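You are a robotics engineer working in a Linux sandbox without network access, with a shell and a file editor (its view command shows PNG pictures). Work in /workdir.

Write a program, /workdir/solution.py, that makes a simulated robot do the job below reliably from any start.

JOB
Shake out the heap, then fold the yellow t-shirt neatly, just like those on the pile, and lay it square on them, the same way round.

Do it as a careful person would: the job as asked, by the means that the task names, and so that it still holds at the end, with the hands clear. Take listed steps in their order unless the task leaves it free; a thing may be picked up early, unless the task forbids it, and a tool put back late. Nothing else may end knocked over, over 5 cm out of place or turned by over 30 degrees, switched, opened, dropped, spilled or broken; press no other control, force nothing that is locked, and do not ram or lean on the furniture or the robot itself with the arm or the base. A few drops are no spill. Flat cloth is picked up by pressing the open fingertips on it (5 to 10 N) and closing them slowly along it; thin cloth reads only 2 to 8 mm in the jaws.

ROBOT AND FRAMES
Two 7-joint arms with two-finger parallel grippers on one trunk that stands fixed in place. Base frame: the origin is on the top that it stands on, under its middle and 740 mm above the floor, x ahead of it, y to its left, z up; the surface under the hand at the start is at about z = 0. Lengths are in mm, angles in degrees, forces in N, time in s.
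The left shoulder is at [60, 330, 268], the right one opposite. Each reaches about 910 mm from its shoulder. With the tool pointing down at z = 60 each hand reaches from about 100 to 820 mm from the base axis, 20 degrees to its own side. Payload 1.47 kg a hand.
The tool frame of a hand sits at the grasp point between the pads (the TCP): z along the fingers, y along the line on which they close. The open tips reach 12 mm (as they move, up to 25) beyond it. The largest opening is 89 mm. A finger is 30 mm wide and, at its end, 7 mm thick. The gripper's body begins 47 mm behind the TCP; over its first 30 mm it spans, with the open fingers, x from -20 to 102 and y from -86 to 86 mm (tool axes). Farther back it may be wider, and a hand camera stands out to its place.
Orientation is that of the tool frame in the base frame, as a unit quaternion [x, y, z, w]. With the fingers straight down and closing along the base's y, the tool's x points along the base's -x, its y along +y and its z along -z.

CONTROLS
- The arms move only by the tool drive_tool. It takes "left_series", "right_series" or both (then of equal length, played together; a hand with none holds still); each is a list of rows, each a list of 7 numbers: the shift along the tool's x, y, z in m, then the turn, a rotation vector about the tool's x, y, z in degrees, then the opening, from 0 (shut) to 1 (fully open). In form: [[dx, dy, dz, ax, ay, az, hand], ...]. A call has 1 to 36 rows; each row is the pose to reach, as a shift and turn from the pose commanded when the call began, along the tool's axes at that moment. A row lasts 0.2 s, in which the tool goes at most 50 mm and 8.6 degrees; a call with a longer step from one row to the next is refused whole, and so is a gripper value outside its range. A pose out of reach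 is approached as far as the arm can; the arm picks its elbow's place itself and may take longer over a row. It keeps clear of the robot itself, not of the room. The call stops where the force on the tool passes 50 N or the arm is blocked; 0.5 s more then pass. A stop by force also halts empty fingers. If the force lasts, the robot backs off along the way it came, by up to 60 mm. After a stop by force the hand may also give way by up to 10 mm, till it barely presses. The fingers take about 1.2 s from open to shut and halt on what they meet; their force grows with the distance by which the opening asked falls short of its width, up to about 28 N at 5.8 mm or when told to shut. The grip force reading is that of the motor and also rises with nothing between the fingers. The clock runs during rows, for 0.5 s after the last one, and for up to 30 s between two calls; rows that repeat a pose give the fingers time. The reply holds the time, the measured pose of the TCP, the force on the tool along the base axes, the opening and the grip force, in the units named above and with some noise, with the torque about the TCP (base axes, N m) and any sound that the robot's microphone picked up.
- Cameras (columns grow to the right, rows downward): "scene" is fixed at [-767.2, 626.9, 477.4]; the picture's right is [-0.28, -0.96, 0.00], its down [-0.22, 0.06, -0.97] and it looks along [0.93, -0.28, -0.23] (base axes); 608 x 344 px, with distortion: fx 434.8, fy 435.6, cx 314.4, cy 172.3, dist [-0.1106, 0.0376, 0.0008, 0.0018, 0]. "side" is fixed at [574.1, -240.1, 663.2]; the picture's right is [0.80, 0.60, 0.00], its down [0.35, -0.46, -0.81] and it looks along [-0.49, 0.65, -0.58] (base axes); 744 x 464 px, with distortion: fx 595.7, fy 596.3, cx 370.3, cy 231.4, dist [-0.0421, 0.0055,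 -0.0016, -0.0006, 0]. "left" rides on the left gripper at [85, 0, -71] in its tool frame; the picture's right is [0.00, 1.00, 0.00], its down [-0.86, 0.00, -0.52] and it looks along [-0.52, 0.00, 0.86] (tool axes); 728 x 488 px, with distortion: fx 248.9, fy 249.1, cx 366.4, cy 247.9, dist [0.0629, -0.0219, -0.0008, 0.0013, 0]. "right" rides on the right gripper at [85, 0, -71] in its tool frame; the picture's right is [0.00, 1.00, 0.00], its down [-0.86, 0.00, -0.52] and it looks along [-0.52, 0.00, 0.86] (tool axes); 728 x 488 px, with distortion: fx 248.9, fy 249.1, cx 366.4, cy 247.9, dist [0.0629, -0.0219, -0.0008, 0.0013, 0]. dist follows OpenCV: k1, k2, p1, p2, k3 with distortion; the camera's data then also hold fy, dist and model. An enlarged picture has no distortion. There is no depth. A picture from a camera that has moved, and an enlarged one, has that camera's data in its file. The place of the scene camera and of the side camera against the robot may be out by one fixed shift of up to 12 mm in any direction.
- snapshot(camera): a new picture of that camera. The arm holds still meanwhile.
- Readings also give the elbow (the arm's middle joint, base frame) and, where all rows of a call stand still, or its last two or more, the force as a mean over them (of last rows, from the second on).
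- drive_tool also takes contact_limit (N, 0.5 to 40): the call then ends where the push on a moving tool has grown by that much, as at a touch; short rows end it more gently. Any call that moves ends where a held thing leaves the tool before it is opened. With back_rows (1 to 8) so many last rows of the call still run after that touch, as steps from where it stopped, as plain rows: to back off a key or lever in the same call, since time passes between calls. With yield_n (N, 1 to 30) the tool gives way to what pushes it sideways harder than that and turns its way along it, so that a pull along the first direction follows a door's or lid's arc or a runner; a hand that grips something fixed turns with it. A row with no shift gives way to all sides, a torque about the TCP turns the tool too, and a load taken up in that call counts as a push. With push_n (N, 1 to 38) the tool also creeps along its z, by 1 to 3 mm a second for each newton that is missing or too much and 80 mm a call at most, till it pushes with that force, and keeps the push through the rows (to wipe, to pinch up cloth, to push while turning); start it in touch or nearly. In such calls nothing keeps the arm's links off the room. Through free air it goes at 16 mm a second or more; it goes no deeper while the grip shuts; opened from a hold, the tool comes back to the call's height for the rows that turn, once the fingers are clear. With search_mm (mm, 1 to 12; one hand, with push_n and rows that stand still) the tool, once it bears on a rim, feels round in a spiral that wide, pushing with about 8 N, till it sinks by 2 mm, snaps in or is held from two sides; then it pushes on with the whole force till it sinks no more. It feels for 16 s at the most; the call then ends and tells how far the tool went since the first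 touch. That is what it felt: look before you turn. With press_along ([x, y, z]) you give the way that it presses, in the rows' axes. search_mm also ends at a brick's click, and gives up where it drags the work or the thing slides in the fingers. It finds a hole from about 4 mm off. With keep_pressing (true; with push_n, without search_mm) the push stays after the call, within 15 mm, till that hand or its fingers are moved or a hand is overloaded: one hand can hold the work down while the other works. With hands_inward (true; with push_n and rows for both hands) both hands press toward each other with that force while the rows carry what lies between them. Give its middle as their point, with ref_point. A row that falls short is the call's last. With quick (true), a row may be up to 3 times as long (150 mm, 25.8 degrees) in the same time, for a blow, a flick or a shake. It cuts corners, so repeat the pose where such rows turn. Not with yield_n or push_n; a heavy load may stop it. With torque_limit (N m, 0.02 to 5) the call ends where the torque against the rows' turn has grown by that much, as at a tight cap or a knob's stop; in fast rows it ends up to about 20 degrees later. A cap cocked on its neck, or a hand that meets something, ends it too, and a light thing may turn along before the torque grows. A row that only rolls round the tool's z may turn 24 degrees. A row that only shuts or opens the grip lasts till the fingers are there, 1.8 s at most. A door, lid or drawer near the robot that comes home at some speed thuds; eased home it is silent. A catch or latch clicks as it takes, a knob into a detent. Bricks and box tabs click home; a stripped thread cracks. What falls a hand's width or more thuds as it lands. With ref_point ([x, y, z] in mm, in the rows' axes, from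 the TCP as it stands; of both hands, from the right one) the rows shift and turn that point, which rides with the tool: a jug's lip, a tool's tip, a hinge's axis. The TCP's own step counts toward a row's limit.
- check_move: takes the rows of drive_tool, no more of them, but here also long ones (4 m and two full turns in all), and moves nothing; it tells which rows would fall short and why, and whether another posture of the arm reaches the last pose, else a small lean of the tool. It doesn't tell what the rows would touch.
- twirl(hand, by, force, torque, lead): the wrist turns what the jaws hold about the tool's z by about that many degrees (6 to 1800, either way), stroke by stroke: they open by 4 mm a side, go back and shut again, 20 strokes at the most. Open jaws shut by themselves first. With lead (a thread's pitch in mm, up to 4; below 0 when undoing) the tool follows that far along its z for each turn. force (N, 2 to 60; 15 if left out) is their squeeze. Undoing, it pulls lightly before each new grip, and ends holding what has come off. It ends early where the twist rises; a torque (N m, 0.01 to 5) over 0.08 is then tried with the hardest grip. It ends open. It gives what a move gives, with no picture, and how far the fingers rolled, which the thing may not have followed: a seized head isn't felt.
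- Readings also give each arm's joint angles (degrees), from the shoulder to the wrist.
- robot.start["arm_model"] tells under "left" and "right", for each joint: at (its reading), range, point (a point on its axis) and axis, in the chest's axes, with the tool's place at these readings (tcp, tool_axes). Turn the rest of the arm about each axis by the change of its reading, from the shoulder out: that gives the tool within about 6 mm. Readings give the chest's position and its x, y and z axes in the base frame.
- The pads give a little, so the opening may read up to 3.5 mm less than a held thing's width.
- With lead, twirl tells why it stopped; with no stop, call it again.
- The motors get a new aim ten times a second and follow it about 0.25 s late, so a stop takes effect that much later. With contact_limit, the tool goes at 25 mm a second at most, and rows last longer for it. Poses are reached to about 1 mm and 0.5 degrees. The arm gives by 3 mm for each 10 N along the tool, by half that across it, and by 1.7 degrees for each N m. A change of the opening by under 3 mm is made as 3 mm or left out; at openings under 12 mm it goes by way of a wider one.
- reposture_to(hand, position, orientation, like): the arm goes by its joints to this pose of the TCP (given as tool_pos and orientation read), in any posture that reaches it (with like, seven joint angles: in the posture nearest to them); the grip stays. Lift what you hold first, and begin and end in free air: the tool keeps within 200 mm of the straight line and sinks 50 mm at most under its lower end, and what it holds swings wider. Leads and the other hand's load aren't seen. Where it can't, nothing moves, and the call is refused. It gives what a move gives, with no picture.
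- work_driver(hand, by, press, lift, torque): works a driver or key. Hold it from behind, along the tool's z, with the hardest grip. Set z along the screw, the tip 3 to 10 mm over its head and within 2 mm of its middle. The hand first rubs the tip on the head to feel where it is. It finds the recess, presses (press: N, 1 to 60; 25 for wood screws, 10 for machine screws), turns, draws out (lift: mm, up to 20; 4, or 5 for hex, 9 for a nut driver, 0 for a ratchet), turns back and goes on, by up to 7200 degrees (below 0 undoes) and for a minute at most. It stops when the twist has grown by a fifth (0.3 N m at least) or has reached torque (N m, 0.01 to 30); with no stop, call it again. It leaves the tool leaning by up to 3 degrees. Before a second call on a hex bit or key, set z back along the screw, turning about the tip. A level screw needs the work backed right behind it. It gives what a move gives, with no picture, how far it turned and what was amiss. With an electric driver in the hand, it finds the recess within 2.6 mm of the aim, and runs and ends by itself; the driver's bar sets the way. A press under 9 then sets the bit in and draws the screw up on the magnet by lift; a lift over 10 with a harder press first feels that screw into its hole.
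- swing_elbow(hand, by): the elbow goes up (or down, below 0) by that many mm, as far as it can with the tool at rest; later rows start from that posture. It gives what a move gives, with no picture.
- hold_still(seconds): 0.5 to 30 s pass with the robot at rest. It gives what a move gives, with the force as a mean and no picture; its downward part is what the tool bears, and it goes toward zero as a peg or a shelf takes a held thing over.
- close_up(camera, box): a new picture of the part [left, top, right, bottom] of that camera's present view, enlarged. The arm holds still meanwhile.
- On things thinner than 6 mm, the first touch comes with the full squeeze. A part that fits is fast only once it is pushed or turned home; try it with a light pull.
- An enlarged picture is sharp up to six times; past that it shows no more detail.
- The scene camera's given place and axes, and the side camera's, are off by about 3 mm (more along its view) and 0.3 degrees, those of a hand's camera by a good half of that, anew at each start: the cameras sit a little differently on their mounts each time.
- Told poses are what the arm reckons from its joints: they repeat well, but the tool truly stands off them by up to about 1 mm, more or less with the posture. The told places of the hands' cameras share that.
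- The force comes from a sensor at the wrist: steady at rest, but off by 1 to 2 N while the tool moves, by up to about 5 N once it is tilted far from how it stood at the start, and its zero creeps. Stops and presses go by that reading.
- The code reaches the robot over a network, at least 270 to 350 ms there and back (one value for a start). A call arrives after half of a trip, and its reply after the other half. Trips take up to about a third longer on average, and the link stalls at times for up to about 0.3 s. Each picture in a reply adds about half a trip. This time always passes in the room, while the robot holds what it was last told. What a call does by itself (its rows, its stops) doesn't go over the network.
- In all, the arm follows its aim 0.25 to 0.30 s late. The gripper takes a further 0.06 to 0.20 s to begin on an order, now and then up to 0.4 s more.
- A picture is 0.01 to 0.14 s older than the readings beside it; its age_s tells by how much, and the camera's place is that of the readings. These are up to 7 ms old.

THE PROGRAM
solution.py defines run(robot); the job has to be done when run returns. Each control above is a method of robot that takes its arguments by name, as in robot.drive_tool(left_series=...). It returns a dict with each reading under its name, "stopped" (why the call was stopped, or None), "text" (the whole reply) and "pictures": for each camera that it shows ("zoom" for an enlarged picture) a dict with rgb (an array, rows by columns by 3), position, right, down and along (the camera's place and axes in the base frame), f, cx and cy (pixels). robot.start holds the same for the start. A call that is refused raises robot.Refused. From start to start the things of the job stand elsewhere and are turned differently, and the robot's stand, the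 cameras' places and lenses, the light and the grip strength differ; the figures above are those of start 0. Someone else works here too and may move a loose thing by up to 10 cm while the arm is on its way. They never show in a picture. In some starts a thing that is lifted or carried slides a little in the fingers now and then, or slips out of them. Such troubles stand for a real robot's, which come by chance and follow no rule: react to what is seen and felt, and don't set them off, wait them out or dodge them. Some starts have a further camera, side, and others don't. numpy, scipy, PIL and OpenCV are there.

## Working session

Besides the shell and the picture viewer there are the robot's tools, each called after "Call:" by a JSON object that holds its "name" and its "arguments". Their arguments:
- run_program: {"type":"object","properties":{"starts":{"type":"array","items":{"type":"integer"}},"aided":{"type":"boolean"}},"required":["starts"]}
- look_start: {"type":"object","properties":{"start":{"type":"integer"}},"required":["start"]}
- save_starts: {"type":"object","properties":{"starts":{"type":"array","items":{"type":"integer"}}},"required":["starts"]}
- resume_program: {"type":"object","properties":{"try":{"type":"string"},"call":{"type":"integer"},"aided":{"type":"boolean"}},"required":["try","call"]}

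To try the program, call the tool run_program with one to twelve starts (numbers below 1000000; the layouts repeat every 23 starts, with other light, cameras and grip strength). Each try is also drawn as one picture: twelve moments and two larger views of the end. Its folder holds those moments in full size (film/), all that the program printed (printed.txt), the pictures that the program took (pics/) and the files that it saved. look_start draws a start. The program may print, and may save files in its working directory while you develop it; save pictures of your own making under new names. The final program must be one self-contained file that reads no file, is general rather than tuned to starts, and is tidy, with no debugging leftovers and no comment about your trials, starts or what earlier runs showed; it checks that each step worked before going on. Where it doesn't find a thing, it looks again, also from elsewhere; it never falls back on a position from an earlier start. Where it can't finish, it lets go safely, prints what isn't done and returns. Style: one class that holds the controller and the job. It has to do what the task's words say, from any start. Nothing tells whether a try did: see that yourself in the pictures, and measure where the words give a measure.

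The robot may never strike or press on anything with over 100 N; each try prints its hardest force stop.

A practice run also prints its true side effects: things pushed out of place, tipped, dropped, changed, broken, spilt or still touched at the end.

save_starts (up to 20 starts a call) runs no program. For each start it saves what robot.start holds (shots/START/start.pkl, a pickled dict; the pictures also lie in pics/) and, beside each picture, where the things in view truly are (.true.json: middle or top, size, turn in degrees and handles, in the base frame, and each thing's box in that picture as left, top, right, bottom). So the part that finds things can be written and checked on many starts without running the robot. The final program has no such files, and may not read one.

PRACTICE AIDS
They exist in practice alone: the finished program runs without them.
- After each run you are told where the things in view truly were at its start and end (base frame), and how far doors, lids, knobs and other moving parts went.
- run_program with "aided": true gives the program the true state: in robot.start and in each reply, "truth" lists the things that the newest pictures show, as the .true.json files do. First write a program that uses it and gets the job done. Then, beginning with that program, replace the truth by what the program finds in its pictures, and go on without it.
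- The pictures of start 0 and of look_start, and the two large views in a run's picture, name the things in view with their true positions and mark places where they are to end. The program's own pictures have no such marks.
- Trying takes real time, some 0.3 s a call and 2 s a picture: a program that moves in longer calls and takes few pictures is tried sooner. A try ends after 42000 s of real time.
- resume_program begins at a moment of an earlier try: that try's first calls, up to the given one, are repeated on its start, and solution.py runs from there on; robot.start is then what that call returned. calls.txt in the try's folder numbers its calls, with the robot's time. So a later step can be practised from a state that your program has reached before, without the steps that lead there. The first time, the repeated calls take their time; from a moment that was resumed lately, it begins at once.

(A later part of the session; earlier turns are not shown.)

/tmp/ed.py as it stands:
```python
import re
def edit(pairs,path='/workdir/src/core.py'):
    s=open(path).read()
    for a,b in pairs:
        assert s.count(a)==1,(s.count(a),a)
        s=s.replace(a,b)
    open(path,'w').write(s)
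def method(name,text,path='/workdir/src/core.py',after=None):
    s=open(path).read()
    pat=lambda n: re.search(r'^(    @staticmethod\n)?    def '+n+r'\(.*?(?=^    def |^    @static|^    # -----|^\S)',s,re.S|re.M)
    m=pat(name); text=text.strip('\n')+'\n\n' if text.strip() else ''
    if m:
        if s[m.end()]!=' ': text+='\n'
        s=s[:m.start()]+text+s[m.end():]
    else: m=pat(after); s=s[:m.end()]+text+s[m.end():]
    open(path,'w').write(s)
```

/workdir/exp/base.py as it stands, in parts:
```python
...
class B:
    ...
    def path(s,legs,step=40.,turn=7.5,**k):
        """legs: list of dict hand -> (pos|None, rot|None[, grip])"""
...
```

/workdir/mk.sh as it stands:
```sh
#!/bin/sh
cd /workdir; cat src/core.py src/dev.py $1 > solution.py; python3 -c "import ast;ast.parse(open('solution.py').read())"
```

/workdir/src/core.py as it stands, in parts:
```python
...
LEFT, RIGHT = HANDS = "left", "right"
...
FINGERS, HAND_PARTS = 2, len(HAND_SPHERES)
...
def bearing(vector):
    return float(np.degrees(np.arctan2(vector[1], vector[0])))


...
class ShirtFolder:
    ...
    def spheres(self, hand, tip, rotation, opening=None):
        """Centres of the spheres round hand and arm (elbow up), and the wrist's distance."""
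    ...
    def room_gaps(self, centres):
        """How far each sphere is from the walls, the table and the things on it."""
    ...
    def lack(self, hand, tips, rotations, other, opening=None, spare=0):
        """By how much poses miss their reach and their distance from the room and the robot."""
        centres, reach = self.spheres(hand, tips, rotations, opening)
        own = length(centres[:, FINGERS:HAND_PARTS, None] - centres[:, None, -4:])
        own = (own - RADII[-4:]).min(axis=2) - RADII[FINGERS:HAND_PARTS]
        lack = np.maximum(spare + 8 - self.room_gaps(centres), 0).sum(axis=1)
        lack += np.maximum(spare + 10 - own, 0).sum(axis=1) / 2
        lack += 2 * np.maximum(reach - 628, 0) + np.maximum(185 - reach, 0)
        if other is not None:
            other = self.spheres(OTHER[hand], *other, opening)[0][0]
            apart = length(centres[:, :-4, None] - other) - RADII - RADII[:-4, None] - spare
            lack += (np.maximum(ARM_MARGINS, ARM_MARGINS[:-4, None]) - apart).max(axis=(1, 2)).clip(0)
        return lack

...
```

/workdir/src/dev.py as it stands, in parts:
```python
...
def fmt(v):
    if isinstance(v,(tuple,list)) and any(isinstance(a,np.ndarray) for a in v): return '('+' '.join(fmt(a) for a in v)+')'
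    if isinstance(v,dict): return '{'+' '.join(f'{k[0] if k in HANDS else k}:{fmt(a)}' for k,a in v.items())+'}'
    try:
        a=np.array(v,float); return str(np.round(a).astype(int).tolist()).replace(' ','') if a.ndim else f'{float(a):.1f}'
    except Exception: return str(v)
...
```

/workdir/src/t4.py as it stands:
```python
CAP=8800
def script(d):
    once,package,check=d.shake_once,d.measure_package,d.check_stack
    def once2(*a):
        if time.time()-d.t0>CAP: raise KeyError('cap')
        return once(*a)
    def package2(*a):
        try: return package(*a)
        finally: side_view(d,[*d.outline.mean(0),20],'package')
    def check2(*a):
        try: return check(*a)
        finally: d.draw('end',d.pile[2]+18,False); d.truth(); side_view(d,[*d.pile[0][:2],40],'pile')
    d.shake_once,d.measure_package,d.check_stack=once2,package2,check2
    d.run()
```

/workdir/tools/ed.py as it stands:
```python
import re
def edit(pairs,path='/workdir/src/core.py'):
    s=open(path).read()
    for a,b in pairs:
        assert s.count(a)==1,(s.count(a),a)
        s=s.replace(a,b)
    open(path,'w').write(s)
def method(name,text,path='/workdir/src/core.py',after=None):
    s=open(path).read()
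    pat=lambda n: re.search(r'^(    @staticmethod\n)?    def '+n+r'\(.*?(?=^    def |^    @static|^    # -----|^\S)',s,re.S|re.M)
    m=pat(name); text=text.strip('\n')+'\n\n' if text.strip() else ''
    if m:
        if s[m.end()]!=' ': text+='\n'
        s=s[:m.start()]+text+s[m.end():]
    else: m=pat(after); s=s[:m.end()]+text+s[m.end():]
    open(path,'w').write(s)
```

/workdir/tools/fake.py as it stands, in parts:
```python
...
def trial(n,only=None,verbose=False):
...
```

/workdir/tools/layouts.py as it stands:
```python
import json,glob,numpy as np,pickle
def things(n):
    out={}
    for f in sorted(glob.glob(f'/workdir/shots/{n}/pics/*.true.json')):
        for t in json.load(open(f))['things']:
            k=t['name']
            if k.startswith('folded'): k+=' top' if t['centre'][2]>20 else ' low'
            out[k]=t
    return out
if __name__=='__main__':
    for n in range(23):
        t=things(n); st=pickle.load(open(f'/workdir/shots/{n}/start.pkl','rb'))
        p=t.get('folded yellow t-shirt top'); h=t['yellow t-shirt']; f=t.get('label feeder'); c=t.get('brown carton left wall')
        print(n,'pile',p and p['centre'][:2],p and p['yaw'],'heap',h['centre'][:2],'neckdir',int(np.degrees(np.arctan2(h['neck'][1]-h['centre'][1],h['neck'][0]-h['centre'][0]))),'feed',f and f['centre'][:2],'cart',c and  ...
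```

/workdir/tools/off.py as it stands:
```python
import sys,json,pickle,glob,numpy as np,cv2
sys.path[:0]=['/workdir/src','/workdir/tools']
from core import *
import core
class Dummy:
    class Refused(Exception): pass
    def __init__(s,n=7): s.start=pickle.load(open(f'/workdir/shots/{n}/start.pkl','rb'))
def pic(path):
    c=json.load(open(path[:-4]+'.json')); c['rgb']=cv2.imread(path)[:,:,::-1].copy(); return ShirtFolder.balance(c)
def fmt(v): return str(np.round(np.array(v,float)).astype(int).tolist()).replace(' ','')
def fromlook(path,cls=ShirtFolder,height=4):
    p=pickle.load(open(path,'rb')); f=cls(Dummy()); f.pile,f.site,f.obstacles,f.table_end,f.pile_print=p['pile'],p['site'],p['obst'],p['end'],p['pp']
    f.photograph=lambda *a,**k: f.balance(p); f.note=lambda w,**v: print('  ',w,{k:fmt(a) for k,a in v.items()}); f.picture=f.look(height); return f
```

```bash
cd /workdir && python3 tools/fake.py 21,22,8,7,13,0,1 stack; python3 tools/chain.py stack; python3 tools/fake.py 21 stack v | head -60
```

```text
21 site [190,65,10] pile [349,379,-6]
 stack 44s cpu1.1 apart  30 room   7 el  23 reach 187-394 lean 15 j6  13 j7  33 p 15/15 | room   9 el 330 reach 368-600 lean 15 j6  21 j7  75 p 15/15 
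22 site [220,270,10] pile [208,573,7]
 stack  2s cpu0.2 apart  45 room  91 el 276 reach 290-410 lean 15 j6  44 j7  60 p -1/-1 | room  51 el 352 reach 371-561 lean 15 j6  44 j7  42 p -1/-1 !!no room for the right arm
8 site [230,150,14] pile [246,481,-4]
 stack  2s cpu0.2 apart  45 room  83 el 159 reach 260-381 lean 15 j6  37 j7  45 p -1/-1 | room  48 el 392 reach 371-501 lean 15 j6  40 j7  29 p -1/-1 !!no room for the right arm
7 site [230,150,14] pile [365,474,1]
 stack  2s cpu0.2 apart  45 room  90 el 159 reach 260-414 lean 15 j6  37 j7  26 p -1/-1 | room  48 el 392 reach 371-501 lean 15 j6  40 j7  29 p -1/-1 !!no room for the right arm
13 site [230,150,14] pile [251,484,-5]
 stack  2s cpu0.2 apart  45 room  82 el 159 reach 260-382 lean 15 j6  37 j7  44 p -1/-1 | room  48 el 392 reach 371-501 lean 15 j6  40 j7  29 p -1/-1 !!no room for the right arm
0 site [220,265,10] pile [235,574,8]
 stack 45s cpu1.3 apart  29 room   9 el 218 reach 187-410 lean 16 j6  26 j7  66 p 15/15 | room   4 el 224 reach 371-628 lean 47 j6  -3 j7  72 p 34/14 
1 site [230,260,12] pile [231,581,0]
 stack  2s cpu0.2 apart  44 room  83 el 276 reach 291-413 lean 15 j6  43 j7  61 p -1/-1 | room  48 el 346 reach 371-569 lean 15 j6  46 j7  39 p -1/-1 !!no room for the right arm
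42  0 732 stack [4,4] apart  29 hands  76 elbow 251 j2 -41 room  -0 own 102 re 191-410 lean 29 p 15 | room  15 own 192 re 371-627 lean 42 p 15
42  2 631 stack [-3,17] apart  13 hands  45 elbow 158 j2 -52 room  -7 own 139 re 185-384 lean 49 p 15 | room  17 own 192 re 338-627 lean 69 p 24
42  3 532 stack [4,4] apart  -2 hands  -2 elbow  11 j2 -59 room  -9 own  95 re 186-371 lean 55 p 15 | room  17 own 132 re 232-573 lean 63 p 39
42  4 738 stack [7,7] apart  34 hands  65 elbow 234 j2 -35 room   7 own 172 re 242-424 lean 15 p 15 | room   0 own 192 re 371-628 lean 56 p 39
42  7 629 stack [5,5] apart  47 hands  65 elbow 139 j2 -42 room   5 own 130 re 183-415 lean 18 p 15 | room   9 own 192 re 329-628 lean 35 p 35
42  9 534 stack [-5,15] apart  42 hands  56 elbow  18 j2 -51 room   7 own 111 re 191-383 lean 15 p 15 | room   7 own 192 re 300-606 lean 21 p 21
45  1 742 stack [-1,-1] apart  26 hands  53 elbow 253 j2 -39 room   6 own 151 re 254-414 lean 15 p 15 | room   8 own 192 re 371-628 lean 46 p 19
45 11 533 stack [0,0] apart  28 hands  62 elbow   9 j2 -58 room   7 own  89 re 185-372 lean 21 p 17 | room  19 own 192 re 278-587 lean 15 p 15
45 13 630 stack [9,29] apart  28 hands  54 elbow 143 j2 -53 room   2 own 150 re 206-382 lean 15 p 15 | room   0 own 192 re 371-627 lean 24 p 24
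45 16 580 stack [9,9] apart  29 hands  44 elbow  76 j2 -52 room   7 own 127 re 188-382 lean 18 p 15 | room  -3 own 172 re 296-627 lean 51 p 51 no room for the right arm['[375,213,15]', '[437,28,20]']
45 16 580 stack [5,5] apart  41 hands  48 elbow  65 j2 -52 room   4 own 123 re 186-382 lean 15 p 15 | room  12 own 192 re 357-625 lean 20 p 16
45 20 533 stack [2,2] apart  38 hands  54 elbow  20 j2 -51 room   3 own 115 re 186-383 lean 15 p 15 | room   7 own 192 re 300-599 lean 25 p 25
45 21 536 stack [5,5] apart  32 hands  42 elbow   9 j2 -45 room   8 own 141 re 188-394 lean 15 p 15 | room  18 own 192 re 359-604 lean 15 p 15
45 22 734 stack [1,1] apart  28 hands  71 elbow 244 j2 -41 room   7 own 143 re 252-410 lean 15 p 15 | room   5 own 192 re 371-629 lean 43 p 34
21 site [190,65,10] pile [349,379,-6]
 stack 44s cpu1.2 apart  30 room   7 el  23 reach 187-394 lean 15 j6  13 j7  33 p 15/15 | room   9 el 330 reach 368-600 lean 15 j6  21 j7  75 p 15/15 
     repo 424 [347,359,380] 12>-0 room85 el54 re394 j6 85 [350,-300,300] 0>-90 room257 el419 re371 j6 83
     repo 345 [367,188,190] 15>-80 room185 el23 re288 j6 54 [350,-300,300] 0>-90 room257 el419 re371 j6 83
     repo 45 [367,188,190] 15>-80 room185 el23 re288 j6 54 [399,10,190] 15>100 room139 el448 re407 j6 50
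     row 84 [367,188,158] 15>-80 room161 el30 re270 j6 47 [399,10,158] 15>100 room115 el447 re395 j6 44
     row 84 [367,188,127] 15>-80 room130 el39 re254 j6 40 [399,10,127] 15>100 room84 el443 re384 j6 39
     row 84 [367,188,95] 15>-80 room100 el51 re242 j6 33 [399,10,95] 15>100 room55 el436 re376 j6 34
     row 84 [367,188,68] 15>-80 room74 el64 re235 j6 27 [399,10,68] 15>100 room31 el428 re372 j6 29
     row 84 [367,188,41] 15>-80 room50 el75 re230 j6 20 [399,10,41] 15>100 room13 el418 re369 j6 25
     row 84 [367,188,15] 15>-80 room29 el75 re228 j6 13 [399,10,15] 15>100 room9 el407 re368 j6 21
     push 131 [367,188,15] 15>-80 room51 el75 re228 j6 13 [399,10,15] 15>100 room23 el407 re368 j6 21
     push 91 [371,168,15] 15>-80 room56 el78 re237 j6 13 [395,30,15] 15>100 room42 el404 re378 j6 21
     row 90 [372,168,33] 15>-80 room74 el77 re239 j6 17 [397,30,33] 15>100 room47 el411 re380 j6 24
     row 89 [374,168,52] 15>-80 room89 el76 re243 j6 22 [398,31,52] 15>100 room53 el417 re383 j6 27
     row 89 [376,168,70] 15>-80 room103 el70 re248 j6 26 [400,32,70] 15>100 room63 el423 re386 j6 30
     row 88 [378,169,89] 15>-80 room118 el61 re255 j6 30 [402,32,89] 15>100 room76 el428 re392 j6 33
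     row 88 [381,169,109] 15>-80 room134 el54 re264 j6 35 [405,33,109] 15>100 room90 el432 re398 j6 36
     row 88 [383,169,128] 15>-80 room151 el48 re273 j6 39 [407,33,128] 15>100 room105 el436 re405 j6 40
     row 87 [386,169,147] 15>-80 room168 el43 re284 j6 43 [410,34,147] 15>100 room121 el439 re413 j6 43
     row 87 [388,170,167] 15>-80 room186 el39 re295 j6 47 [412,35,167] 15>100 room138 el441 re421 j6 46
     row 87 [391,170,186] 15>-80 room204 el36 re308 j6 51 [415,35,186] 15>100 room156 el443 re431 j6 49
     row 86 [392,193,186] 15>-81 room197 el40 re306 j6 52 [413,58,186] 15>99 room163 el439 re441 j6 49
     row 86 [393,215,186] 15>-83 room190 el44 re306 j6 54 [411,80,186] 15>97 room173 el434 re453 j6 49
     row 86 [395,238,186] 15>-84 room168 el49 re307 j6 56 [409,103,186] 15>96 room185 el429 re465 j6 48
     row 85 [396,260,186] 15>-85 room145 el55 re310 j6 57 [407,125,186] 15>95 room198 el423 re478 j6 49
     row 85 [397,283,186] 15>-87 room122 el61 re314 j6 59 [405,147,186] 15>93 room201 el417 re491 j6 49
     row 85 [398,305,186] 15>-88 room100 el66 re319 j6 60 [403,170,186] 15>92 room203 el409 re505 j6 49
     row 85 [400,328,186] 15>-89 room77 el71 re325 j6 62 [401,192,186] 15>91 room206 el401 re520 j6 50
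     row 85 [401,351,186] 15>-91 room55 el75 re333 j6 63 [399,215,186] 15>89 room208 el391 re535 j6 51
     row 82 [402,373,186] 12>-93 room44 el76 re340 j6 63 [397,237,186] 15>88 room207 el380 re550 j6 52
     row 79 [403,396,186] 10>-96 room33 el77 re346 j6 64 [395,260,186] 15>87 room201 el368 re566 j6 54
     row 77 [405,418,186] 8>-100 room23 el78 re352 j6 63 [393,282,186] 15>85 room196 el353 re583 j6 56
     row 74 [406,441,186] 5>-108 room12 el78 re357 j6 63 [391,305,186] 15>84 room192 el335 re600 j6 58
     row 74 [406,441,174] 5>-108 room12 el78 re351 j6 61 [391,305,174] 15>84 room181 el334 re597 j6 56
     row 74 [406,441,163] 5>-108 room12 el77 re345 j6 59 [391,305,163] 15>84 room169 el332 re594 j6 55
     row 74 [406,441,151] 5>-108 room12 el77 re340 j6 56 [391,305,151] 15>84 room158 el330 re591 j6 53
     row 75 [397,442,141] 5>-108 room11 el78 re329 j6 55 [383,305,141] 15>84 room148 el332 re586 j6 51
     row 75 [388,443,131] 5>-108 room10 el78 re317 j6 53 [374,306,131] 15>84 room138 el334 re580 j6 49
     row 76 [380,444,121] 5>-108 room9 el79 re306 j6 51 [365,307,121] 15>84 room128 el335 re575 j6 47
     row 76 [371,446,111] 5>-108 room7 el79 re295 j6 50 [357,307,111] 15>84 room118 el336 re570 j6 45
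     row 75 [361,447,103] 4>-113 room12 el80 re282 j6 48 [347,308,103] 15>84 room110 el337 re565 j6 44
     row 74 [351,448,94] 3>-123 room17 el81 re269 j6 46 [337,309,94] 15>84 room102 el338 re561 j6 42
     row 71 [341,449,86] 2>-143 room22 el82 re255 j6 43 [327,310,86] 15>84 room94 el339 re556 j6 41
     row 66 [331,451,78] 2>177 room27 el83 re242 j6 41 [317,311,78] 15>84 room86 el339 re552 j6 39
     row 64 [320,452,70] 2>177 room25 el84 re230 j6 40 [306,312,70] 15>84 room78 el340 re548 j6 38
     row 63 [310,453,62] 2>177 room24 el86 re219 j6 38 [295,313,62] 15>84 room70 el340 re544 j6 36
     row 69 [315,453,60] 2>-143 room18 el84 re226 j6 38 [300,312,60] 15>84 room69 el338 re545 j6 36
     row 75 [321,453,59] 3>-123 room12 el83 re233 j6 38 [306,311,59] 15>84 room68 el336 re546 j6 36
     row 72 [326,453,58] 2>-143 room18 el81 re234 j6 37 [311,310,57] 15>84 room66 el334 re547 j6 36
     row 69 [332,453,56] 2>177 room25 el80 re236 j6 36 [316,309,56] 15>84 room65 el333 re548 j6 36
     row 45 [332,453,56] 2>177 room20 el80 re236 j6 36 [316,309,56] 15>84 room67 el333 re548 j6 36
     row 60 [333,462,63] 3>121 room14 el80 re238 j6 36 [316,300,63] 15>84 room78 el342 re540 j6 36
     row 75 [333,471,70] 5>107 room8 el81 re239 j6 37 [315,291,70] 15>84 room88 el351 re532 j6 36
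     row 75 [334,473,86] 8>102 room9 el81 re240 j6 39 [314,289,86] 15>84 room103 el357 re532 j6 37
     row 69 [334,475,101] 10>99 room10 el80 re242 j6 42 [314,287,101] 15>84 room117 el364 re532 j6 39
     row 55 [334,475,136] 10>97 room10 el83 re256 j6 49 [314,287,136] 11>84 room151 el364 re555 j6 50
     row 41 [334,475,171] 10>94 room10 el84 re274 j6 56 [314,287,171] 7>84 room186 el359 re581 j6 62
     row 30 [334,475,171] 10>94 room10 el84 re274 j6 56 [314,287,190] 5>90 room163 el350 re599 j6 70
     repo 406 [334,475,171] 10>94 room10 el84 re274 j6 56 [350,-300,300] 0>-90 room257 el419 re371 j6 83
```

```bash
cd /workdir && grep -h "# survey" runs/045_start*/log.txt | sed 's/.*end=/end=/' | cut -c1-260; cat > /tmp/g.py <<'E'
import sys; sys.path.insert(0,'/workdir/tools')
from fake import *
g=ShirtFolder.guard
def guard(s,rows):
    try: g(s,rows)
    except s.Setback as e:
        for r in rows:
            tip,rot,_=r[RIGHT]; c,reach=s.spheres(RIGHT,tip,rot); gp=s.room_gaps(c)[0]; z=rot.apply([0,0,1])
            print('   ',fmt(tip),'lean',round(np.degrees(np.arccos(-z[2]))),round(bearing(z)),'cam',round(bearing(rot.apply([1,0,0]))),fmt(gp[:HAND_PARTS]),fmt(reach))
        raise
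ShirtFolder.guard=guard
for n in (22,8,1): trial(n,['stack'])
E
python3 /tmp/g.py
```

```text
end=[718,742] pile=([232,585,0] [107,89] 40.5) mark=[209,585,3] site=[230,265,12] obst=([530,80,0] [62,74] 78.0) ([502,80,0] [62,52] 78.0) ([328,-192,0] [98,198] 8.0)
end=[714,534] pile=([281,376,7] [107,89] 35.3) mark=[258,375,8] site=[220,65,10] obst=([528,-139,0] [62,90] 78.0) ([500,-139,0] [62,68] 78.0) ([327,-298,0] [97,102] 8.0)
end=[720,630] pile=([254,484,-4] [108,90] 34.4) mark=[231,487,-3] site=[230,150,14] obst=([532,-33,0] [60,82] 78.0) ([504,-33,0] [60,60] 78.0) ([330,-249,0] [100,151] 8.0)
end=[819,532] pile=([320,373,3] [108,89] 31.1) mark=[297,373,4] site=[200,40,16] obst=([524,-135,0] [62,88] 78.0) ([496,-135,0] [62,66] 78.0) ([326,-295,0] [96,105] 8.0)
end=[716,580] pile=([297,431,4] [108,90] 34.4) mark=[274,431,5] site=[220,115,10] obst=([528,-87,0] [60,86] 78.0) ([500,-87,0] [60,64] 78.0) ([328,-274,0] [98,127] 8.0)
end=[725,728] pile=([328,572,11] [108,90] 33.5) mark=[305,569,12] site=[240,250,14] obst=([528,76,0] [62,76] 78.0) ([500,76,0] [62,54] 78.0) ([328,-200,0] [98,200] 8.0)
end=[714,532] pile=([268,381,1] [107,89] 34.0) mark=[245,382,2] site=[220,60,12] obst=([526,-140,0] [61,91] 78.0) ([498,-140,0] [61,69] 78.0) ([326,-299,0] [96,101] 8.0)
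end=[718,534] pile=([322,373,0] [108,89] 35.8) mark=[299,375,2] site=[210,40,16] obst=([530,-141,0] [61,90] 78.0) ([502,-141,0] [61,68] 78.0) ([330,-299,0] [100,101] 8.0)
end=[718,536] pile=([350,382,-5] [108,89] 36.8) mark=[327,387,-4] site=[220,60,12] obst=([530,-140,0] [61,92] 78.0) ([502,-140,0] [61,70] 78.0) ([329,-299,0] [99,101] 8.0)
end=[714,734] pile=([204,573,7] [108,90] 35.5) mark=[181,571,9] site=[220,270,10] obst=([527,77,0] [63,74] 78.0) ([499,77,0] [63,52] 78.0) ([326,-197,0] [96,199] 8.0)
end=[715,636] pile=([245,483,-2] [108,89] 37.7) mark=[223,486,-1] site=[230,155,14] obst=([526,-29,0] [62,84] 78.0) ([498,-29,0] [62,62] 78.0) ([328,-248,0] [98,152] 8.0)
end=[731,534] pile=([322,378,7] [107,89] 34.3) mark=[299,376,9] site=[210,50,14] obst=([524,-134,0] [60,88] 78.0) ([496,-134,0] [60,66] 78.0) ([326,-296,0] [96,105] 8.0)
22 site [220,270,10] pile [208,573,7]
    [429,215,68] lean 15 100 cam 10 [31,83,26,99,61,97,118,56,90,122,159,201] [537]
    [429,215,41] lean 15 100 cam 10 [31,82,5,86,42,76,94,34,64,96,132,174] [535]
    [429,215,15] lean 15 100 cam 10 [31,82,-1,75,28,57,72,16,40,70,106,148] [535]
 stack  2s cpu0.2 apart  45 room  91 el 276 reach 290-410 lean 15 j6  44 j7  60 p -1/-1 | room  51 el 352 reach 371-561 lean 15 j6  44 j7  42 p -1/-1 !!no room for the right arm
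8 site [230,150,14] pile [246,481,-4]
    [442,110,68] lean 13 84 cam 14 [18,75,25,93,68,90,112,53,90,123,161,203] [462]
    [442,110,40] lean 13 60 cam 13 [19,75,5,84,54,72,92,35,68,100,136,178] [450]
    [442,110,13] lean 15 40 cam 13 [20,76,-1,66,42,62,78,24,51,78,113,155] [441]
 stack  2s cpu0.2 apart  45 room  83 el 159 reach 260-381 lean 15 j6  37 j7  45 p -1/-1 | room  48 el 392 reach 371-501 lean 15 j6  40 j7  29 p -1/-1 !!no room for the right arm
1 site [230,260,12] pile [231,581,0]
    [440,213,68] lean 15 89 cam 12 [21,78,24,95,66,91,113,53,89,122,159,202] [535]
    [440,213,42] lean 15 76 cam 11 [22,77,3,83,48,71,90,33,66,97,133,175] [524]
    [440,213,15] lean 16 65 cam 11 [22,77,-4,73,34,56,72,18,45,72,107,149] [516]
 stack  2s cpu0.2 apart  44 room  83 el 276 reach 291-413 lean 15 j6  43 j7  61 p -1/-1 | room  48 el 346 reach 371-569 lean 15 j6  46 j7  39 p -1/-1 !!no room for the right arm
```

```bash
cd /workdir && python3 tools/chain.py right,left,half,stack,turn > /tmp/before.txt; cat > /tmp/e.py <<'E'
import sys; sys.path.insert(0,'/workdir/tools')
from ed import *
edit([("""        lack = np.maximum(spare + 8 - self.room_gaps(centres), 0).sum(axis=1)
""","""        gaps = self.room_gaps(centres) - spare
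        lack = np.maximum(8 - gaps, 0).sum(axis=1) + 3 * np.maximum(4 - gaps[:, :HAND_PARTS], 0).max(axis=1)
""")])
E
python3 /tmp/e.py; ./mk.sh src/t4.py; python3 tools/fake.py 21,22,8,7,13,0,1,16,14 stack;  python3 tools/chain.py right,left,half,stack,turn > /tmp/after.txt; grep -c "no room\|meet" /tmp/before.txt /tmp/after.txt; diff /tmp/before.txt /tmp/after.txt | cut -c1-200 | head -60
```

```text
21 site [190,65,10] pile [349,379,-6]
 stack 44s cpu1.1 apart  30 room   7 el  23 reach 187-394 lean 15 j6  13 j7  33 p 15/15 | room   9 el 330 reach 368-600 lean 15 j6  21 j7  75 p 15/15 
22 site [220,270,10] pile [208,573,7]
 stack 45s cpu1.3 apart  28 room   7 el 231 reach 186-410 lean 21 j6  26 j7  72 p 15/15 | room   4 el 219 reach 371-628 lean 45 j6  20 j7  74 p 10/ 9 
8 site [230,150,14] pile [246,481,-4]
 stack 45s cpu1.2 apart  27 room   3 el 159 reach 184-381 lean 30 j6  18 j7  60 p 15/15 | room   5 el 264 reach 371-626 lean 24 j6  19 j7  80 p 17/ 0 
7 site [230,150,14] pile [365,474,1]
 stack 45s cpu1.2 apart  45 room   8 el 116 reach 189-414 lean 15 j6  18 j7  42 p 15/15 | room   5 el 239 reach 371-628 lean 32 j6  19 j7  68 p 17/ 0 
13 site [230,150,14] pile [251,484,-5]
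 stack 45s cpu1.2 apart  27 room   4 el 159 reach 187-382 lean 25 j6  18 j7  60 p 15/15 | room   5 el 252 reach 371-627 lean 23 j6  19 j7  82 p 17/ 0 
0 site [220,265,10] pile [235,574,8]
 stack 45s cpu1.5 apart  29 room   9 el 218 reach 187-410 lean 16 j6  26 j7  66 p 15/15 | room   4 el 224 reach 371-628 lean 47 j6  -3 j7  72 p 34/14 
1 site [230,260,12] pile [231,581,0]
 stack 45s cpu1.5 apart  28 room   7 el 215 reach 191-413 lean 20 j6  25 j7  74 p 15/15 | room   2 el 213 reach 371-627 lean 47 j6  12 j7  83 p 15/ 7 
16 site [220,115,10] pile [297,431,3]
 stack 46s cpu1.2 apart  37 room   6 el  98 reach 187-382 lean 20 j6  16 j7  38 p 15/15 | room   4 el 297 reach 332-622 lean 34 j6 -19 j7  70 p 34/14 
14 site [210,100,14] pile [251,435,-6]
 stack 47s cpu1.1 apart  24 room   3 el  88 reach 183-372 lean 30 j6  14 j7  52 p 15/15 | room   4 el 294 reach 339-609 lean 29 j6 -11 j7  81 p 29/13 
/tmp/before.txt:1
/tmp/after.txt:1
6c6
< 42  2 631 right [31,16] apart  21 hands  90 elbow  18 j2   4 room   2 own 341 re 451-524 lean 50 p 11 | room  13 own 192 re 307-623 lean 45 p 11
---
> 42  2 631 right [31,16] apart  21 hands  90 elbow  18 j2   4 room   7 own 341 re 451-524 lean 50 p 18 | room  13 own 192 re 307-623 lean 45 p 11
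10c10
< 42  2 631 turn [31,16] apart  27 hands  59 elbow  90 j2   1 room   2 own 310 re 436-605 lean 20 p 11 | room  13 own 192 re 307-623 lean 32 p 11
---
> 42  2 631 turn [31,16] apart  27 hands  59 elbow  90 j2   1 room   7 own 310 re 436-605 lean 20 p 18 | room  13 own 192 re 307-623 lean 32 p 11
58c58
< 45 17 727 half [80,-60] apart   1 hands   1 elbow 154 j2 -64 room  17 own  60 re 173-520 lean 43 p 34 | room   7 own 192 re 371-628 lean 36 p 35
---
> 45 17 727 half [80,-60] apart   1 hands   1 elbow 154 j2 -64 room  17 own  60 re 180-520 lean 43 p 22 | room   7 own 192 re 371-628 lean 31 p 31
```

Call:
{"name": "run_program", "arguments": {"starts": [69,71,72,73,74,75,76,78,79,81,83,88], "aided": true}}

```text
start 69: the program ran to its end; ended at 1265 s after 472 calls; force stops 0; side effects: none; picture: runs/046_start69/film.png
truly, at the start (base frame, mm): yellow t-shirt middle [343.0, 320.0, 28.0], its own corners (two of the hem, then the upper outer ends) [[292.0, 362.0, 2.0], [283.0, 271.0, 2.0], [300.0, 233.0, 1.0], [336.0, 413.0, 1.0]], the middle of its top edge [426.0, 260.0, 2.0], 21% lying open; address label middle [495.0, 90.0, 75.0], turned -90.0 degrees; label feeder middle [521.0, 90.0, 38.0], turned -90.0 degrees; brown carton left top flap middle [382.0, -75.0, 8.0], turned to 0.0 degrees (shut 90.0, open 0.0); brown carton left wall middle [295.0, -75.0, 8.0], turned to 2.0 degrees (shut 90.0, open 0.0); brown carton front top flap middle [386.0, -105.0, 2.0], turned to 0.0 degrees (shut 90.0, open 0.0); brown carton middle [295.0, -105.0, 2.0], turned -90.0 degrees; folded yellow t-shirt middle [234.0, 574.0, 31.0], turned -82.0 degrees; brown carton left bottom flap middle [208.0, -75.0, 8.0], turned to 0.0 degrees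 (shut 90.0, open 0.0); folded yellow t-shirt middle [241.0, 579.0, 10.0], turned -82.0 degrees; brown carton front bottom flap middle [204.0, -105.0, 2.0], turned to 0.0 degrees (shut 90.0, open 0.0); brown carton back top flap middle [386.0, -265.0, 11.0], turned to 0.0 degrees (shut 90.0, open 0.0)
truly, at the end (base frame, mm): yellow t-shirt middle [366.0, 238.0, 15.0], its own corners (two of the hem, then the upper outer ends) [[573.0, 329.0, 30.0], [433.0, 265.0, 1.0], [242.0, 91.0, 9.0], [379.0, 302.0, 1.0]], the middle of its top edge [203.0, 214.0, 13.0], 36% lying open; brown carton back top flap middle [386.0, -265.0, 11.0], turned to 0.0 degrees (shut 90.0, open 0.0); brown carton back wall middle [295.0, -265.0, 11.0], turned to 178.0 degrees (shut 90.0, open 0.0); brown carton back bottom flap middle [204.0, -265.0, 11.0], turned to 0.0 degrees (shut 90.0, open 0.0); brown carton right bottom flap middle [208.0, -295.0, 5.0], turned to -0.0 degrees (shut 90.0, open 0.0); address label middle [495.0, 90.0, 75.0], turned -90.0 degrees; brown carton front top flap middle [386.0, -105.0, 2.0], turned to 0.0 degrees (shut 90.0, open 0.0); brown carton middle [295.0, -105.0, 2.0], turned -90.0 degrees; brown carton left top flap middle [382.0, -75.0, 8.0], turned to 0.0 degrees (shut 90.0, open 0.0); brown carton left wall middle [295.0, -75.0, 8.0], turned to 2.0 degrees (shut 90.0, open 0.0); label feeder middle [521.0, 90.0, 38.0], turned -90.0 degrees; brown carton front bottom flap middle [204.0, -105.0, 2.0], turned to 0.0 degrees (shut 90.0, open 0.0); brown carton left bottom flap middle [208.0, -75.0, 8.0], turned to 0.0 degrees (shut 90.0, open 0.0)
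truly, parts that move: brown carton left top flap turns from 90 (shut) to 0 (open) degrees: 0 at the start, 0 to 0 on the way, 0 at the end; brown carton left wall turns from 90 (shut) to 0 (open) degrees: 2 at the start, 2 to 2 on the way, 2 at the end; brown carton front top flap turns from 90 (shut) to 0 (open) degrees: 0 at the start, 0 to 0 on the way, 0 at the end; brown carton left bottom flap turns from 90 (shut) to 0 (open) degrees: 0 at the start, 0 to 0 on the way, 0 at the end; brown carton front bottom flap turns from 90 (shut) to 0 (open) degrees: 0 at the start, 0 to 0 on the way, 0 at the end; brown carton back top flap turns from 90 (shut) to 0 (open) degrees: 0 at the start, 0 to 0 on the way, 0 at the end; brown carton back wall turns from 90 (shut) to 0 (open) degrees: 178 at the start, 178 to 178 on the way, 178 at the end; brown carton back bottom flap turns from 90 (shut) to 0 (open) degrees: 0 at the start, 0 to 0 on the way, 0 at the end
Setback: the fingers closed on nothing.
Setback: the shirt is not folded like those on the pile.
Setback: no room for the right arm.
KeyError: 'cap'

start 71: the program ran to its end; ended at 1054 s after 404 calls; force stops 0; side effects: none; picture: runs/046_start71/film.png
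truly, at the start (base frame, mm): yellow t-shirt middle [246.0, 215.0, 28.0], its own corners (two of the hem, then the upper outer ends) [[185.0, 241.0, 2.0], [203.0, 151.0, 2.0], [230.0, 120.0, 1.0], [212.0, 302.0, 1.0]], the middle of its top edge [342.0, 182.0, 2.0], 20% lying open; address label middle [495.0, -10.0, 75.0], turned -90.0 degrees; folded yellow t-shirt middle [266.0, 489.0, 31.0], turned -93.0 degrees; folded yellow t-shirt middle [270.0, 486.0, 10.0], turned -93.0 degrees; label feeder middle [521.0, -10.0, 38.0], turned -90.0 degrees; brown carton left top flap middle [382.0, -175.0, 8.0], turned to 0.0 degrees (shut 90.0, open 0.0); brown carton left wall middle [295.0, -175.0, 8.0], turned to 2.0 degrees (shut 90.0, open 0.0); brown carton front top flap middle [386.0, -205.0, 2.0], turned to 0.0 degrees (shut 90.0, open 0.0)
truly, at the end (base frame, mm): yellow t-shirt middle [252.0, 491.0, 53.0], its own corners (two of the hem, then the upper outer ends) [[332.0, 519.0, 45.0], [311.0, 422.0, 51.0], [282.0, 456.0, 48.0], [280.0, 514.0, 52.0]], the middle of its top edge [373.0, 482.0, 43.0], 28% lying open; brown carton back top flap middle [386.0, -365.0, 11.0], turned to 0.0 degrees (shut 90.0, open 0.0); brown carton back wall middle [295.0, -365.0, 11.0], turned to 178.0 degrees (shut 90.0, open 0.0); brown carton front top flap middle [386.0, -205.0, 2.0], turned to 0.0 degrees (shut 90.0, open 0.0); brown carton middle [295.0, -205.0, 2.0], turned -90.0 degrees; brown carton left top flap middle [382.0, -175.0, 8.0], turned to 0.0 degrees (shut 90.0, open 0.0); brown carton left wall middle [295.0, -175.0, 8.0], turned to 2.0 degrees (shut 90.0, open 0.0); brown carton back bottom flap middle [204.0, -365.0, 11.0], turned to 0.0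 degrees (shut 90.0, open 0.0); brown carton front bottom flap middle [204.0, -205.0, 2.0], turned to 0.0 degrees (shut 90.0, open 0.0); brown carton left bottom flap middle [207.0, -175.0, 8.0], turned to 0.0 degrees (shut 90.0, open 0.0); folded yellow t-shirt middle [274.0, 489.0, 31.0], turned -93.0 degrees; folded yellow t-shirt middle [278.0, 485.0, 10.0], turned -93.0 degrees; address label middle [495.0, -10.0, 75.0], turned -90.0 degrees; label feeder middle [521.0, -10.0, 38.0], turned -90.0 degrees
truly, parts that move: brown carton left top flap turns from 90 (shut) to 0 (open) degrees: 0 at the start, 0 to 0 on the way, 0 at the end; brown carton left wall turns from 90 (shut) to 0 (open) degrees: 2 at the start, 2 to 2 on the way, 2 at the end; brown carton front top flap turns from 90 (shut) to 0 (open) degrees: 0 at the start, 0 to 0 on the way, 0 at the end; brown carton back top flap turns from 90 (shut) to 0 (open) degrees: 0 at the start, 0 to 0 on the way, 0 at the end; brown carton back wall turns from 90 (shut) to 0 (open) degrees: 178 at the start, 178 to 178 on the way, 178 at the end; brown carton back bottom flap turns from 90 (shut) to 0 (open) degrees: 0 at the start, 0 to 0 on the way, 0 at the end; brown carton front bottom flap turns from 90 (shut) to 0 (open) degrees: 0 at the start, 0 to 0 on the way, 0 at the end; brown carton left bottom flap turns from 90 (shut) to 0 (open) degrees: 0 at the start, 0 to 0 on the way, 0 at the end
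Setback: the shirt is not folded like those on the pile.
The shirt lies folded on the pile.

start 72: the program ran to its end; ended at 1310 s after 505 calls; force stops 0; side effects: none; picture: runs/046_start72/film.png
truly, at the start (base frame, mm): yellow t-shirt middle [260.0, 105.0, 28.0], its own corners (two of the hem, then the upper outer ends) [[195.0, 114.0, 2.0], [235.0, 31.0, 2.0], [269.0, 9.0, 1.0], [204.0, 180.0, 1.0]], the middle of its top edge [362.0, 98.0, 2.0], 20% lying open; address label middle [495.0, -110.0, 75.0], turned -90.0 degrees; label feeder middle [521.0, -110.0, 38.0], turned -90.0 degrees; folded yellow t-shirt middle [277.0, 376.0, 31.0], turned -85.0 degrees; folded yellow t-shirt middle [284.0, 379.0, 10.0], turned -85.0 degrees; brown carton left top flap middle [382.0, -275.0, 8.0], turned to 0.0 degrees (shut 90.0, open 0.0)
truly, at the end (base frame, mm): yellow t-shirt middle [411.0, 94.0, 5.0], its own corners (two of the hem, then the upper outer ends) [[647.0, -6.0, 4.0], [594.0, 274.0, 2.0], [281.0, 255.0, 1.0], [367.0, -82.0, 1.0]], the middle of its top edge [219.0, 55.0, 2.0], 91% lying open; brown carton left top flap middle [382.0, -275.0, 8.0], turned to 0.0 degrees (shut 90.0, open 0.0); brown carton left wall middle [295.0, -275.0, 8.0], turned to 2.0 degrees (shut 90.0, open 0.0); brown carton front top flap middle [386.0, -305.0, 2.0], turned to 0.0 degrees (shut 90.0, open 0.0); brown carton middle [295.0, -305.0, 2.0], turned -90.0 degrees; address label middle [495.0, -110.0, 75.0], turned -90.0 degrees; brown carton left bottom flap middle [208.0, -275.0, 8.0], turned to 0.0 degrees (shut 90.0, open 0.0); brown carton front bottom flap middle [204.0, -305.0, 2.0], turned to 0.0 degrees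 (shut 90.0, open 0.0); brown carton back top flap middle [386.0, -465.0, 11.0], turned to 0.0 degrees (shut 90.0, open 0.0); brown carton back wall middle [295.0, -465.0, 11.0], turned to 178.0 degrees (shut 90.0, open 0.0); brown carton back bottom flap middle [204.0, -465.0, 11.0], turned to 0.0 degrees (shut 90.0, open 0.0); label feeder middle [521.0, -110.0, 38.0], turned -90.0 degrees
truly, parts that move: brown carton left top flap turns from 90 (shut) to 0 (open) degrees: 0 at the start, 0 to 0 on the way, 0 at the end; brown carton left wall turns from 90 (shut) to 0 (open) degrees: 2 at the start, 2 to 2 on the way, 2 at the end; brown carton front top flap turns from 90 (shut) to 0 (open) degrees: 0 at the start, 0 to 0 on the way, 0 at the end; brown carton left bottom flap turns from 90 (shut) to 0 (open) degrees: 0 at the start, 0 to 0 on the way, 0 at the end; brown carton front bottom flap turns from 90 (shut) to 0 (open) degrees: 0 at the start, 0 to 0 on the way, 0 at the end; brown carton back top flap turns from 90 (shut) to 0 (open) degrees: 0 at the start, 0 to 0 on the way, 0 at the end; brown carton back wall turns from 90 (shut) to 0 (open) degrees: 178 at the start, 178 to 178 on the way, 178 at the end; brown carton back bottom flap turns from 90 (shut) to 0 (open) degrees: 0 at the start, 0 to 0 on the way, 0 at the end
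Setback: stopped in row 14 (left hand): the arm was blocked (forearm on something outside); the commanded pose is now the measured one.
Setback: the shirt is not folded like those on the pile.
KeyError: 'cap'

start 73: the program ran to its end; ended at 503 s after 194 calls; force stops 0; side effects: none; picture: runs/046_start73/film.png
truly, at the start (base frame, mm): yellow t-shirt middle [296.0, 288.0, 28.0], its own corners (two of the hem, then the upper outer ends) [[241.0, 323.0, 2.0], [243.0, 231.0, 2.0], [265.0, 196.0, 1.0], [277.0, 379.0, 1.0]], the middle of its top edge [386.0, 239.0, 2.0], 20% lying open; address label middle [495.0, 90.0, 75.0], turned -90.0 degrees; folded yellow t-shirt middle [289.0, 577.0, 31.0], turned -80.0 degrees; label feeder middle [521.0, 90.0, 38.0], turned -90.0 degrees; folded yellow t-shirt middle [295.0, 582.0, 10.0], turned -80.0 degrees; brown carton left top flap middle [382.0, -75.0, 8.0], turned to 0.0 degrees (shut 90.0, open 0.0); brown carton front top flap middle [386.0, -105.0, 2.0], turned to 0.0 degrees (shut 90.0, open 0.0); brown carton left wall middle [295.0, -75.0, 8.0], turned to 2.0 degrees (shut 90.0, open 0.0); brown carton middle [295.0, -105.0, 2.0], turned -90.0 degrees; brown carton left bottom flap middle [208.0, -75.0, 8.0], turned to 0.0 degrees (shut 90.0, open 0.0)
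truly, at the end (base frame, mm): yellow t-shirt middle [277.0, 578.0, 53.0], its own corners (two of the hem, then the upper outer ends) [[339.0, 636.0, 51.0], [349.0, 515.0, 50.0], [323.0, 536.0, 53.0], [313.0, 587.0, 50.0]], the middle of its top edge [393.0, 590.0, 43.0], 28% lying open; brown carton back top flap middle [386.0, -265.0, 11.0], turned to 0.0 degrees (shut 90.0, open 0.0); brown carton back wall middle [295.0, -265.0, 11.0], turned to 178.0 degrees (shut 90.0, open 0.0); brown carton back bottom flap middle [204.0, -265.0, 11.0], turned to 0.0 degrees (shut 90.0, open 0.0); folded yellow t-shirt middle [288.0, 578.0, 31.0], turned -81.0 degrees; brown carton front top flap middle [386.0, -105.0, 2.0], turned to 0.0 degrees (shut 90.0, open 0.0); brown carton middle [295.0, -105.0, 2.0], turned -90.0 degrees; brown carton left top flap middle [382.0, -75.0, 8.0], turned to 0.0 degrees (shut 90.0, open 0.0); brown carton left wall middle [295.0, -75.0, 8.0], turned to 2.0 degrees (shut 90.0, open 0.0); folded yellow t-shirt middle [295.0, 583.0, 10.0], turned -81.0 degrees; brown carton front bottom flap middle [204.0, -105.0, 2.0], turned to 0.0 degrees (shut 90.0, open 0.0); brown carton left bottom flap middle [208.0, -75.0, 8.0], turned to 0.0 degrees (shut 90.0, open 0.0)
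truly, parts that move: brown carton left top flap turns from 90 (shut) to 0 (open) degrees: 0 at the start, 0 to 0 on the way, 0 at the end; brown carton front top flap turns from 90 (shut) to 0 (open) degrees: 0 at the start, 0 to 0 on the way, 0 at the end; brown carton left wall turns from 90 (shut) to 0 (open) degrees: 2 at the start, 2 to 2 on the way, 2 at the end; brown carton left bottom flap turns from 90 (shut) to 0 (open) degrees: 0 at the start, 0 to 0 on the way, 0 at the end; brown carton back top flap turns from 90 (shut) to 0 (open) degrees: 0 at the start, 0 to 0 on the way, 0 at the end; brown carton back wall turns from 90 (shut) to 0 (open) degrees: 178 at the start, 178 to 178 on the way, 178 at the end; brown carton back bottom flap turns from 90 (shut) to 0 (open) degrees: 0 at the start, 0 to 0 on the way, 0 at the end; brown carton front bottom flap turns from 90 (shut) to 0 (open) degrees: 0 at the start, 0 to 0 on the way, 0 at the end
The shirt lies folded on the pile.

start 74: the program ran to its end; ended at 1202 s after 445 calls; force stops 0; side effects: none; picture: runs/046_start74/film.png
truly, at the start (base frame, mm): yellow t-shirt middle [245.0, 215.0, 28.0], its own corners (two of the hem, then the upper outer ends) [[183.0, 237.0, 2.0], [205.0, 148.0, 2.0], [234.0, 119.0, 1.0], [207.0, 300.0, 1.0]], the middle of its top edge [343.0, 187.0, 2.0], 20% lying open; address label middle [495.0, -10.0, 75.0], turned -90.0 degrees; label feeder middle [521.0, -10.0, 38.0], turned -90.0 degrees; folded yellow t-shirt middle [318.0, 478.0, 31.0], turned -88.0 degrees; folded yellow t-shirt middle [325.0, 478.0, 10.0], turned -88.0 degrees; brown carton left top flap middle [382.0, -175.0, 8.0], turned to 0.0 degrees (shut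 90.0, open 0.0); brown carton front top flap middle [386.0, -205.0, 2.0], turned to 0.0 degrees (shut 90.0, open 0.0); brown carton left wall middle [295.0, -175.0, 8.0], turned to 2.0 degrees (shut 90.0, open 0.0); brown carton middle [295.0, -205.0, 2.0], turned -90.0 degrees
truly, at the end (base frame, mm): yellow t-shirt middle [322.0, 229.0, 12.0], its own corners (two of the hem, then the upper outer ends) [[445.0, 131.0, 2.0], [290.0, -3.0, 2.0], [367.0, 292.0, 1.0], [404.0, 219.0, 5.0]], the middle of its top edge [208.0, 315.0, 9.0], 48% lying open; brown carton back top flap middle [386.0, -365.0, 11.0], turned to 0.0 degrees (shut 90.0, open 0.0); brown carton back wall middle [295.0, -365.0, 11.0], turned to 178.0 degrees (shut 90.0, open 0.0); brown carton front top flap middle [386.0, -205.0, 2.0], turned to 0.0 degrees (shut 90.0, open 0.0); brown carton middle [295.0, -205.0, 2.0], turned -90.0 degrees; brown carton left top flap middle [382.0, -175.0, 8.0], turned to 0.0 degrees (shut 90.0, open 0.0); brown carton left wall middle [295.0, -175.0, 8.0], turned to 2.0 degrees (shut 90.0, open 0.0); brown carton back bottom flap middle [204.0, -365.0, 11.0], turned to 0.0 degrees (shut 90.0, open 0.0); brown carton front bottom flap middle [204.0, -205.0, 2.0], turned to 0.0 degrees (shut 90.0, open 0.0); brown carton left bottom flap middle [207.0, -175.0, 8.0], turned to 0.0 degrees (shut 90.0, open 0.0); address label middle [495.0, -10.0, 75.0], turned -90.0 degrees; label feeder middle [521.0, -10.0, 38.0], turned -90.0 degrees
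truly, parts that move: brown carton left top flap turns from 90 (shut) to 0 (open) degrees: 0 at the start, 0 to 0 on the way, 0 at the end; brown carton front top flap turns from 90 (shut) to 0 (open) degrees: 0 at the start, 0 to 0 on the way, 0 at the end; brown carton left wall turns from 90 (shut) to 0 (open) degrees: 2 at the start, 2 to 2 on the way, 2 at the end; brown carton back top flap turns from 90 (shut) to 0 (open) degrees: 0 at the start, 0 to 0 on the way, 0 at the end; brown carton back wall turns from 90 (shut) to 0 (open) degrees: 178 at the start, 178 to 178 on the way, 178 at the end; brown carton back bottom flap turns from 90 (shut) to 0 (open) degrees: 0 at the start, 0 to 0 on the way, 0 at the end; brown carton front bottom flap turns from 90 (shut) to 0 (open) degrees: 0 at the start, 0 to 0 on the way, 0 at the end; brown carton left bottom flap turns from 90 (shut) to 0 (open) degrees: 0 at the start, 0 to 0 on the way, 0 at the end
KeyError: 'cap'

start 75: the program ran to its end; ended at 1276 s after 482 calls; force stops 0; side effects: none; picture: runs/046_start75/film.png
truly, at the start (base frame, mm): yellow t-shirt middle [263.0, 307.0, 28.0], its own corners (two of the hem, then the upper outer ends) [[198.0, 317.0, 2.0], [237.0, 234.0, 2.0], [271.0, 211.0, 1.0], [209.0, 383.0, 1.0]], the middle of its top edge [365.0, 298.0, 2.0], 20% lying open; folded yellow t-shirt middle [338.0, 601.0, 31.0], turned -90.0 degrees; address label middle [495.0, 90.0, 75.0], turned -90.0 degrees; folded yellow t-shirt middle [343.0, 600.0, 10.0], turned -90.0 degrees; label feeder middle [521.0, 90.0, 38.0], turned -90.0 degrees; brown carton left top flap middle [382.0, -75.0, 8.0], turned to 0.0 degrees (shut 90.0, open 0.0);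 brown carton left wall middle [295.0, -75.0, 8.0], turned to 2.0 degrees (shut 90.0, open 0.0); brown carton front top flap middle [386.0, -105.0, 2.0], turned to 0.0 degrees (shut 90.0, open 0.0); brown carton middle [295.0, -105.0, 2.0], turned -90.0 degrees; brown carton left bottom flap middle [208.0, -75.0, 8.0], turned to 0.0 degrees (shut 90.0, open 0.0); brown carton front bottom flap middle [204.0, -105.0, 2.0], turned to 0.0 degrees (shut 90.0, open 0.0)
truly, at the end (base frame, mm): yellow t-shirt middle [543.0, 305.0, 22.0], its own corners (two of the hem, then the upper outer ends) [[610.0, 340.0, 1.0], [521.0, 300.0, 1.0], [413.0, 228.0, 1.0], [627.0, 315.0, 17.0]], the middle of its top edge [578.0, 321.0, 2.0], 24% lying open; brown carton back top flap middle [386.0, -265.0, 11.0], turned to 0.0 degrees (shut 90.0, open 0.0); brown carton back wall middle [295.0, -265.0, 11.0], turned to 178.0 degrees (shut 90.0, open 0.0); brown carton back bottom flap middle [204.0, -265.0, 11.0], turned to 0.0 degrees (shut 90.0, open 0.0); brown carton front top flap middle [386.0, -105.0, 2.0], turned to 0.0 degrees (shut 90.0, open 0.0); brown carton middle [295.0, -105.0, 2.0], turned -90.0 degrees; brown carton left top flap middle [382.0, -75.0, 8.0], turned to 0.0 degrees (shut 90.0, open 0.0); brown carton left wall middle [295.0, -75.0, 8.0], turned to 2.0 degrees (shut 90.0, open 0.0); brown carton front bottom flap middle [204.0, -105.0, 2.0], turned to 0.0 degrees (shut 90.0, open 0.0); address label middle [495.0, 90.0, 75.0], turned -90.0 degrees; brown carton left bottom flap middle [208.0, -75.0, 8.0], turned to 0.0 degrees (shut 90.0, open 0.0); label feeder middle [521.0, 90.0, 38.0], turned -90.0 degrees
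truly, parts that move: brown carton left top flap turns from 90 (shut) to 0 (open) degrees: 0 at the start, 0 to 0 on the way, 0 at the end; brown carton left wall turns from 90 (shut) to 0 (open) degrees: 2 at the start, 2 to 2 on the way, 2 at the end; brown carton front top flap turns from 90 (shut) to 0 (open) degrees: 0 at the start, 0 to 0 on the way, 0 at the end; brown carton left bottom flap turns from 90 (shut) to 0 (open) degrees: 0 at the start, 0 to 0 on the way, 0 at the end; brown carton front bottom flap turns from 90 (shut) to 0 (open) degrees: 0 at the start, 0 to 0 on the way, 0 at the end; brown carton back top flap turns from 90 (shut) to 0 (open) degrees: 0 at the start, 0 to 0 on the way, 0 at the end; brown carton back wall turns from 90 (shut) to 0 (open) degrees: 178 at the start, 178 to 178 on the way, 178 at the end; brown carton back bottom flap turns from 90 (shut) to 0 (open) degrees: 0 at the start, 0 to 0 on the way, 0 at the end
Setback: the left hand fell short.
Setback: the left hand fell short.
KeyError: 'cap'

start 76: the program ran to its end; ended at 1208 s after 466 calls; force stops 0; side effects: none; picture: runs/046_start76/film.png
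truly, at the start (base frame, mm): yellow t-shirt middle [266.0, 172.0, 28.0], its own corners (two of the hem, then the upper outer ends) [[201.0, 181.0, 2.0], [242.0, 99.0, 2.0], [276.0, 76.0, 1.0], [210.0, 247.0, 1.0]], the middle of its top edge [368.0, 167.0, 2.0], 20% lying open; address label middle [495.0, -10.0, 75.0], turned -90.0 degrees; label feeder middle [521.0, -10.0, 38.0], turned -90.0 degrees; folded yellow t-shirt middle [365.0, 474.0, 31.0], turned -89.0 degrees; brown carton left top flap middle [382.0, -175.0, 8.0], turned to 0.0 degrees (shut 90.0, open 0.0); folded yellow t-shirt middle [371.0, 474.0, 10.0], turned -89.0 degrees; brown carton front top flap middle [386.0, -205.0, 2.0], turned to 0.0 degrees (shut 90.0, open 0.0); brown carton left wall middle [295.0, -175.0, 8.0], turned to 2.0 degrees (shut 90.0, open 0.0); brown carton middle [295.0, -205.0, 2.0], turned -90.0 degrees; brown carton left bottom flap middle [207.0, -175.0, 8.0], turned to 0.0 degrees (shut 90.0, open 0.0); brown carton front bottom flap middle [204.0, -205.0, 2.0], turned to 0.0 degrees (shut 90.0, open 0.0)
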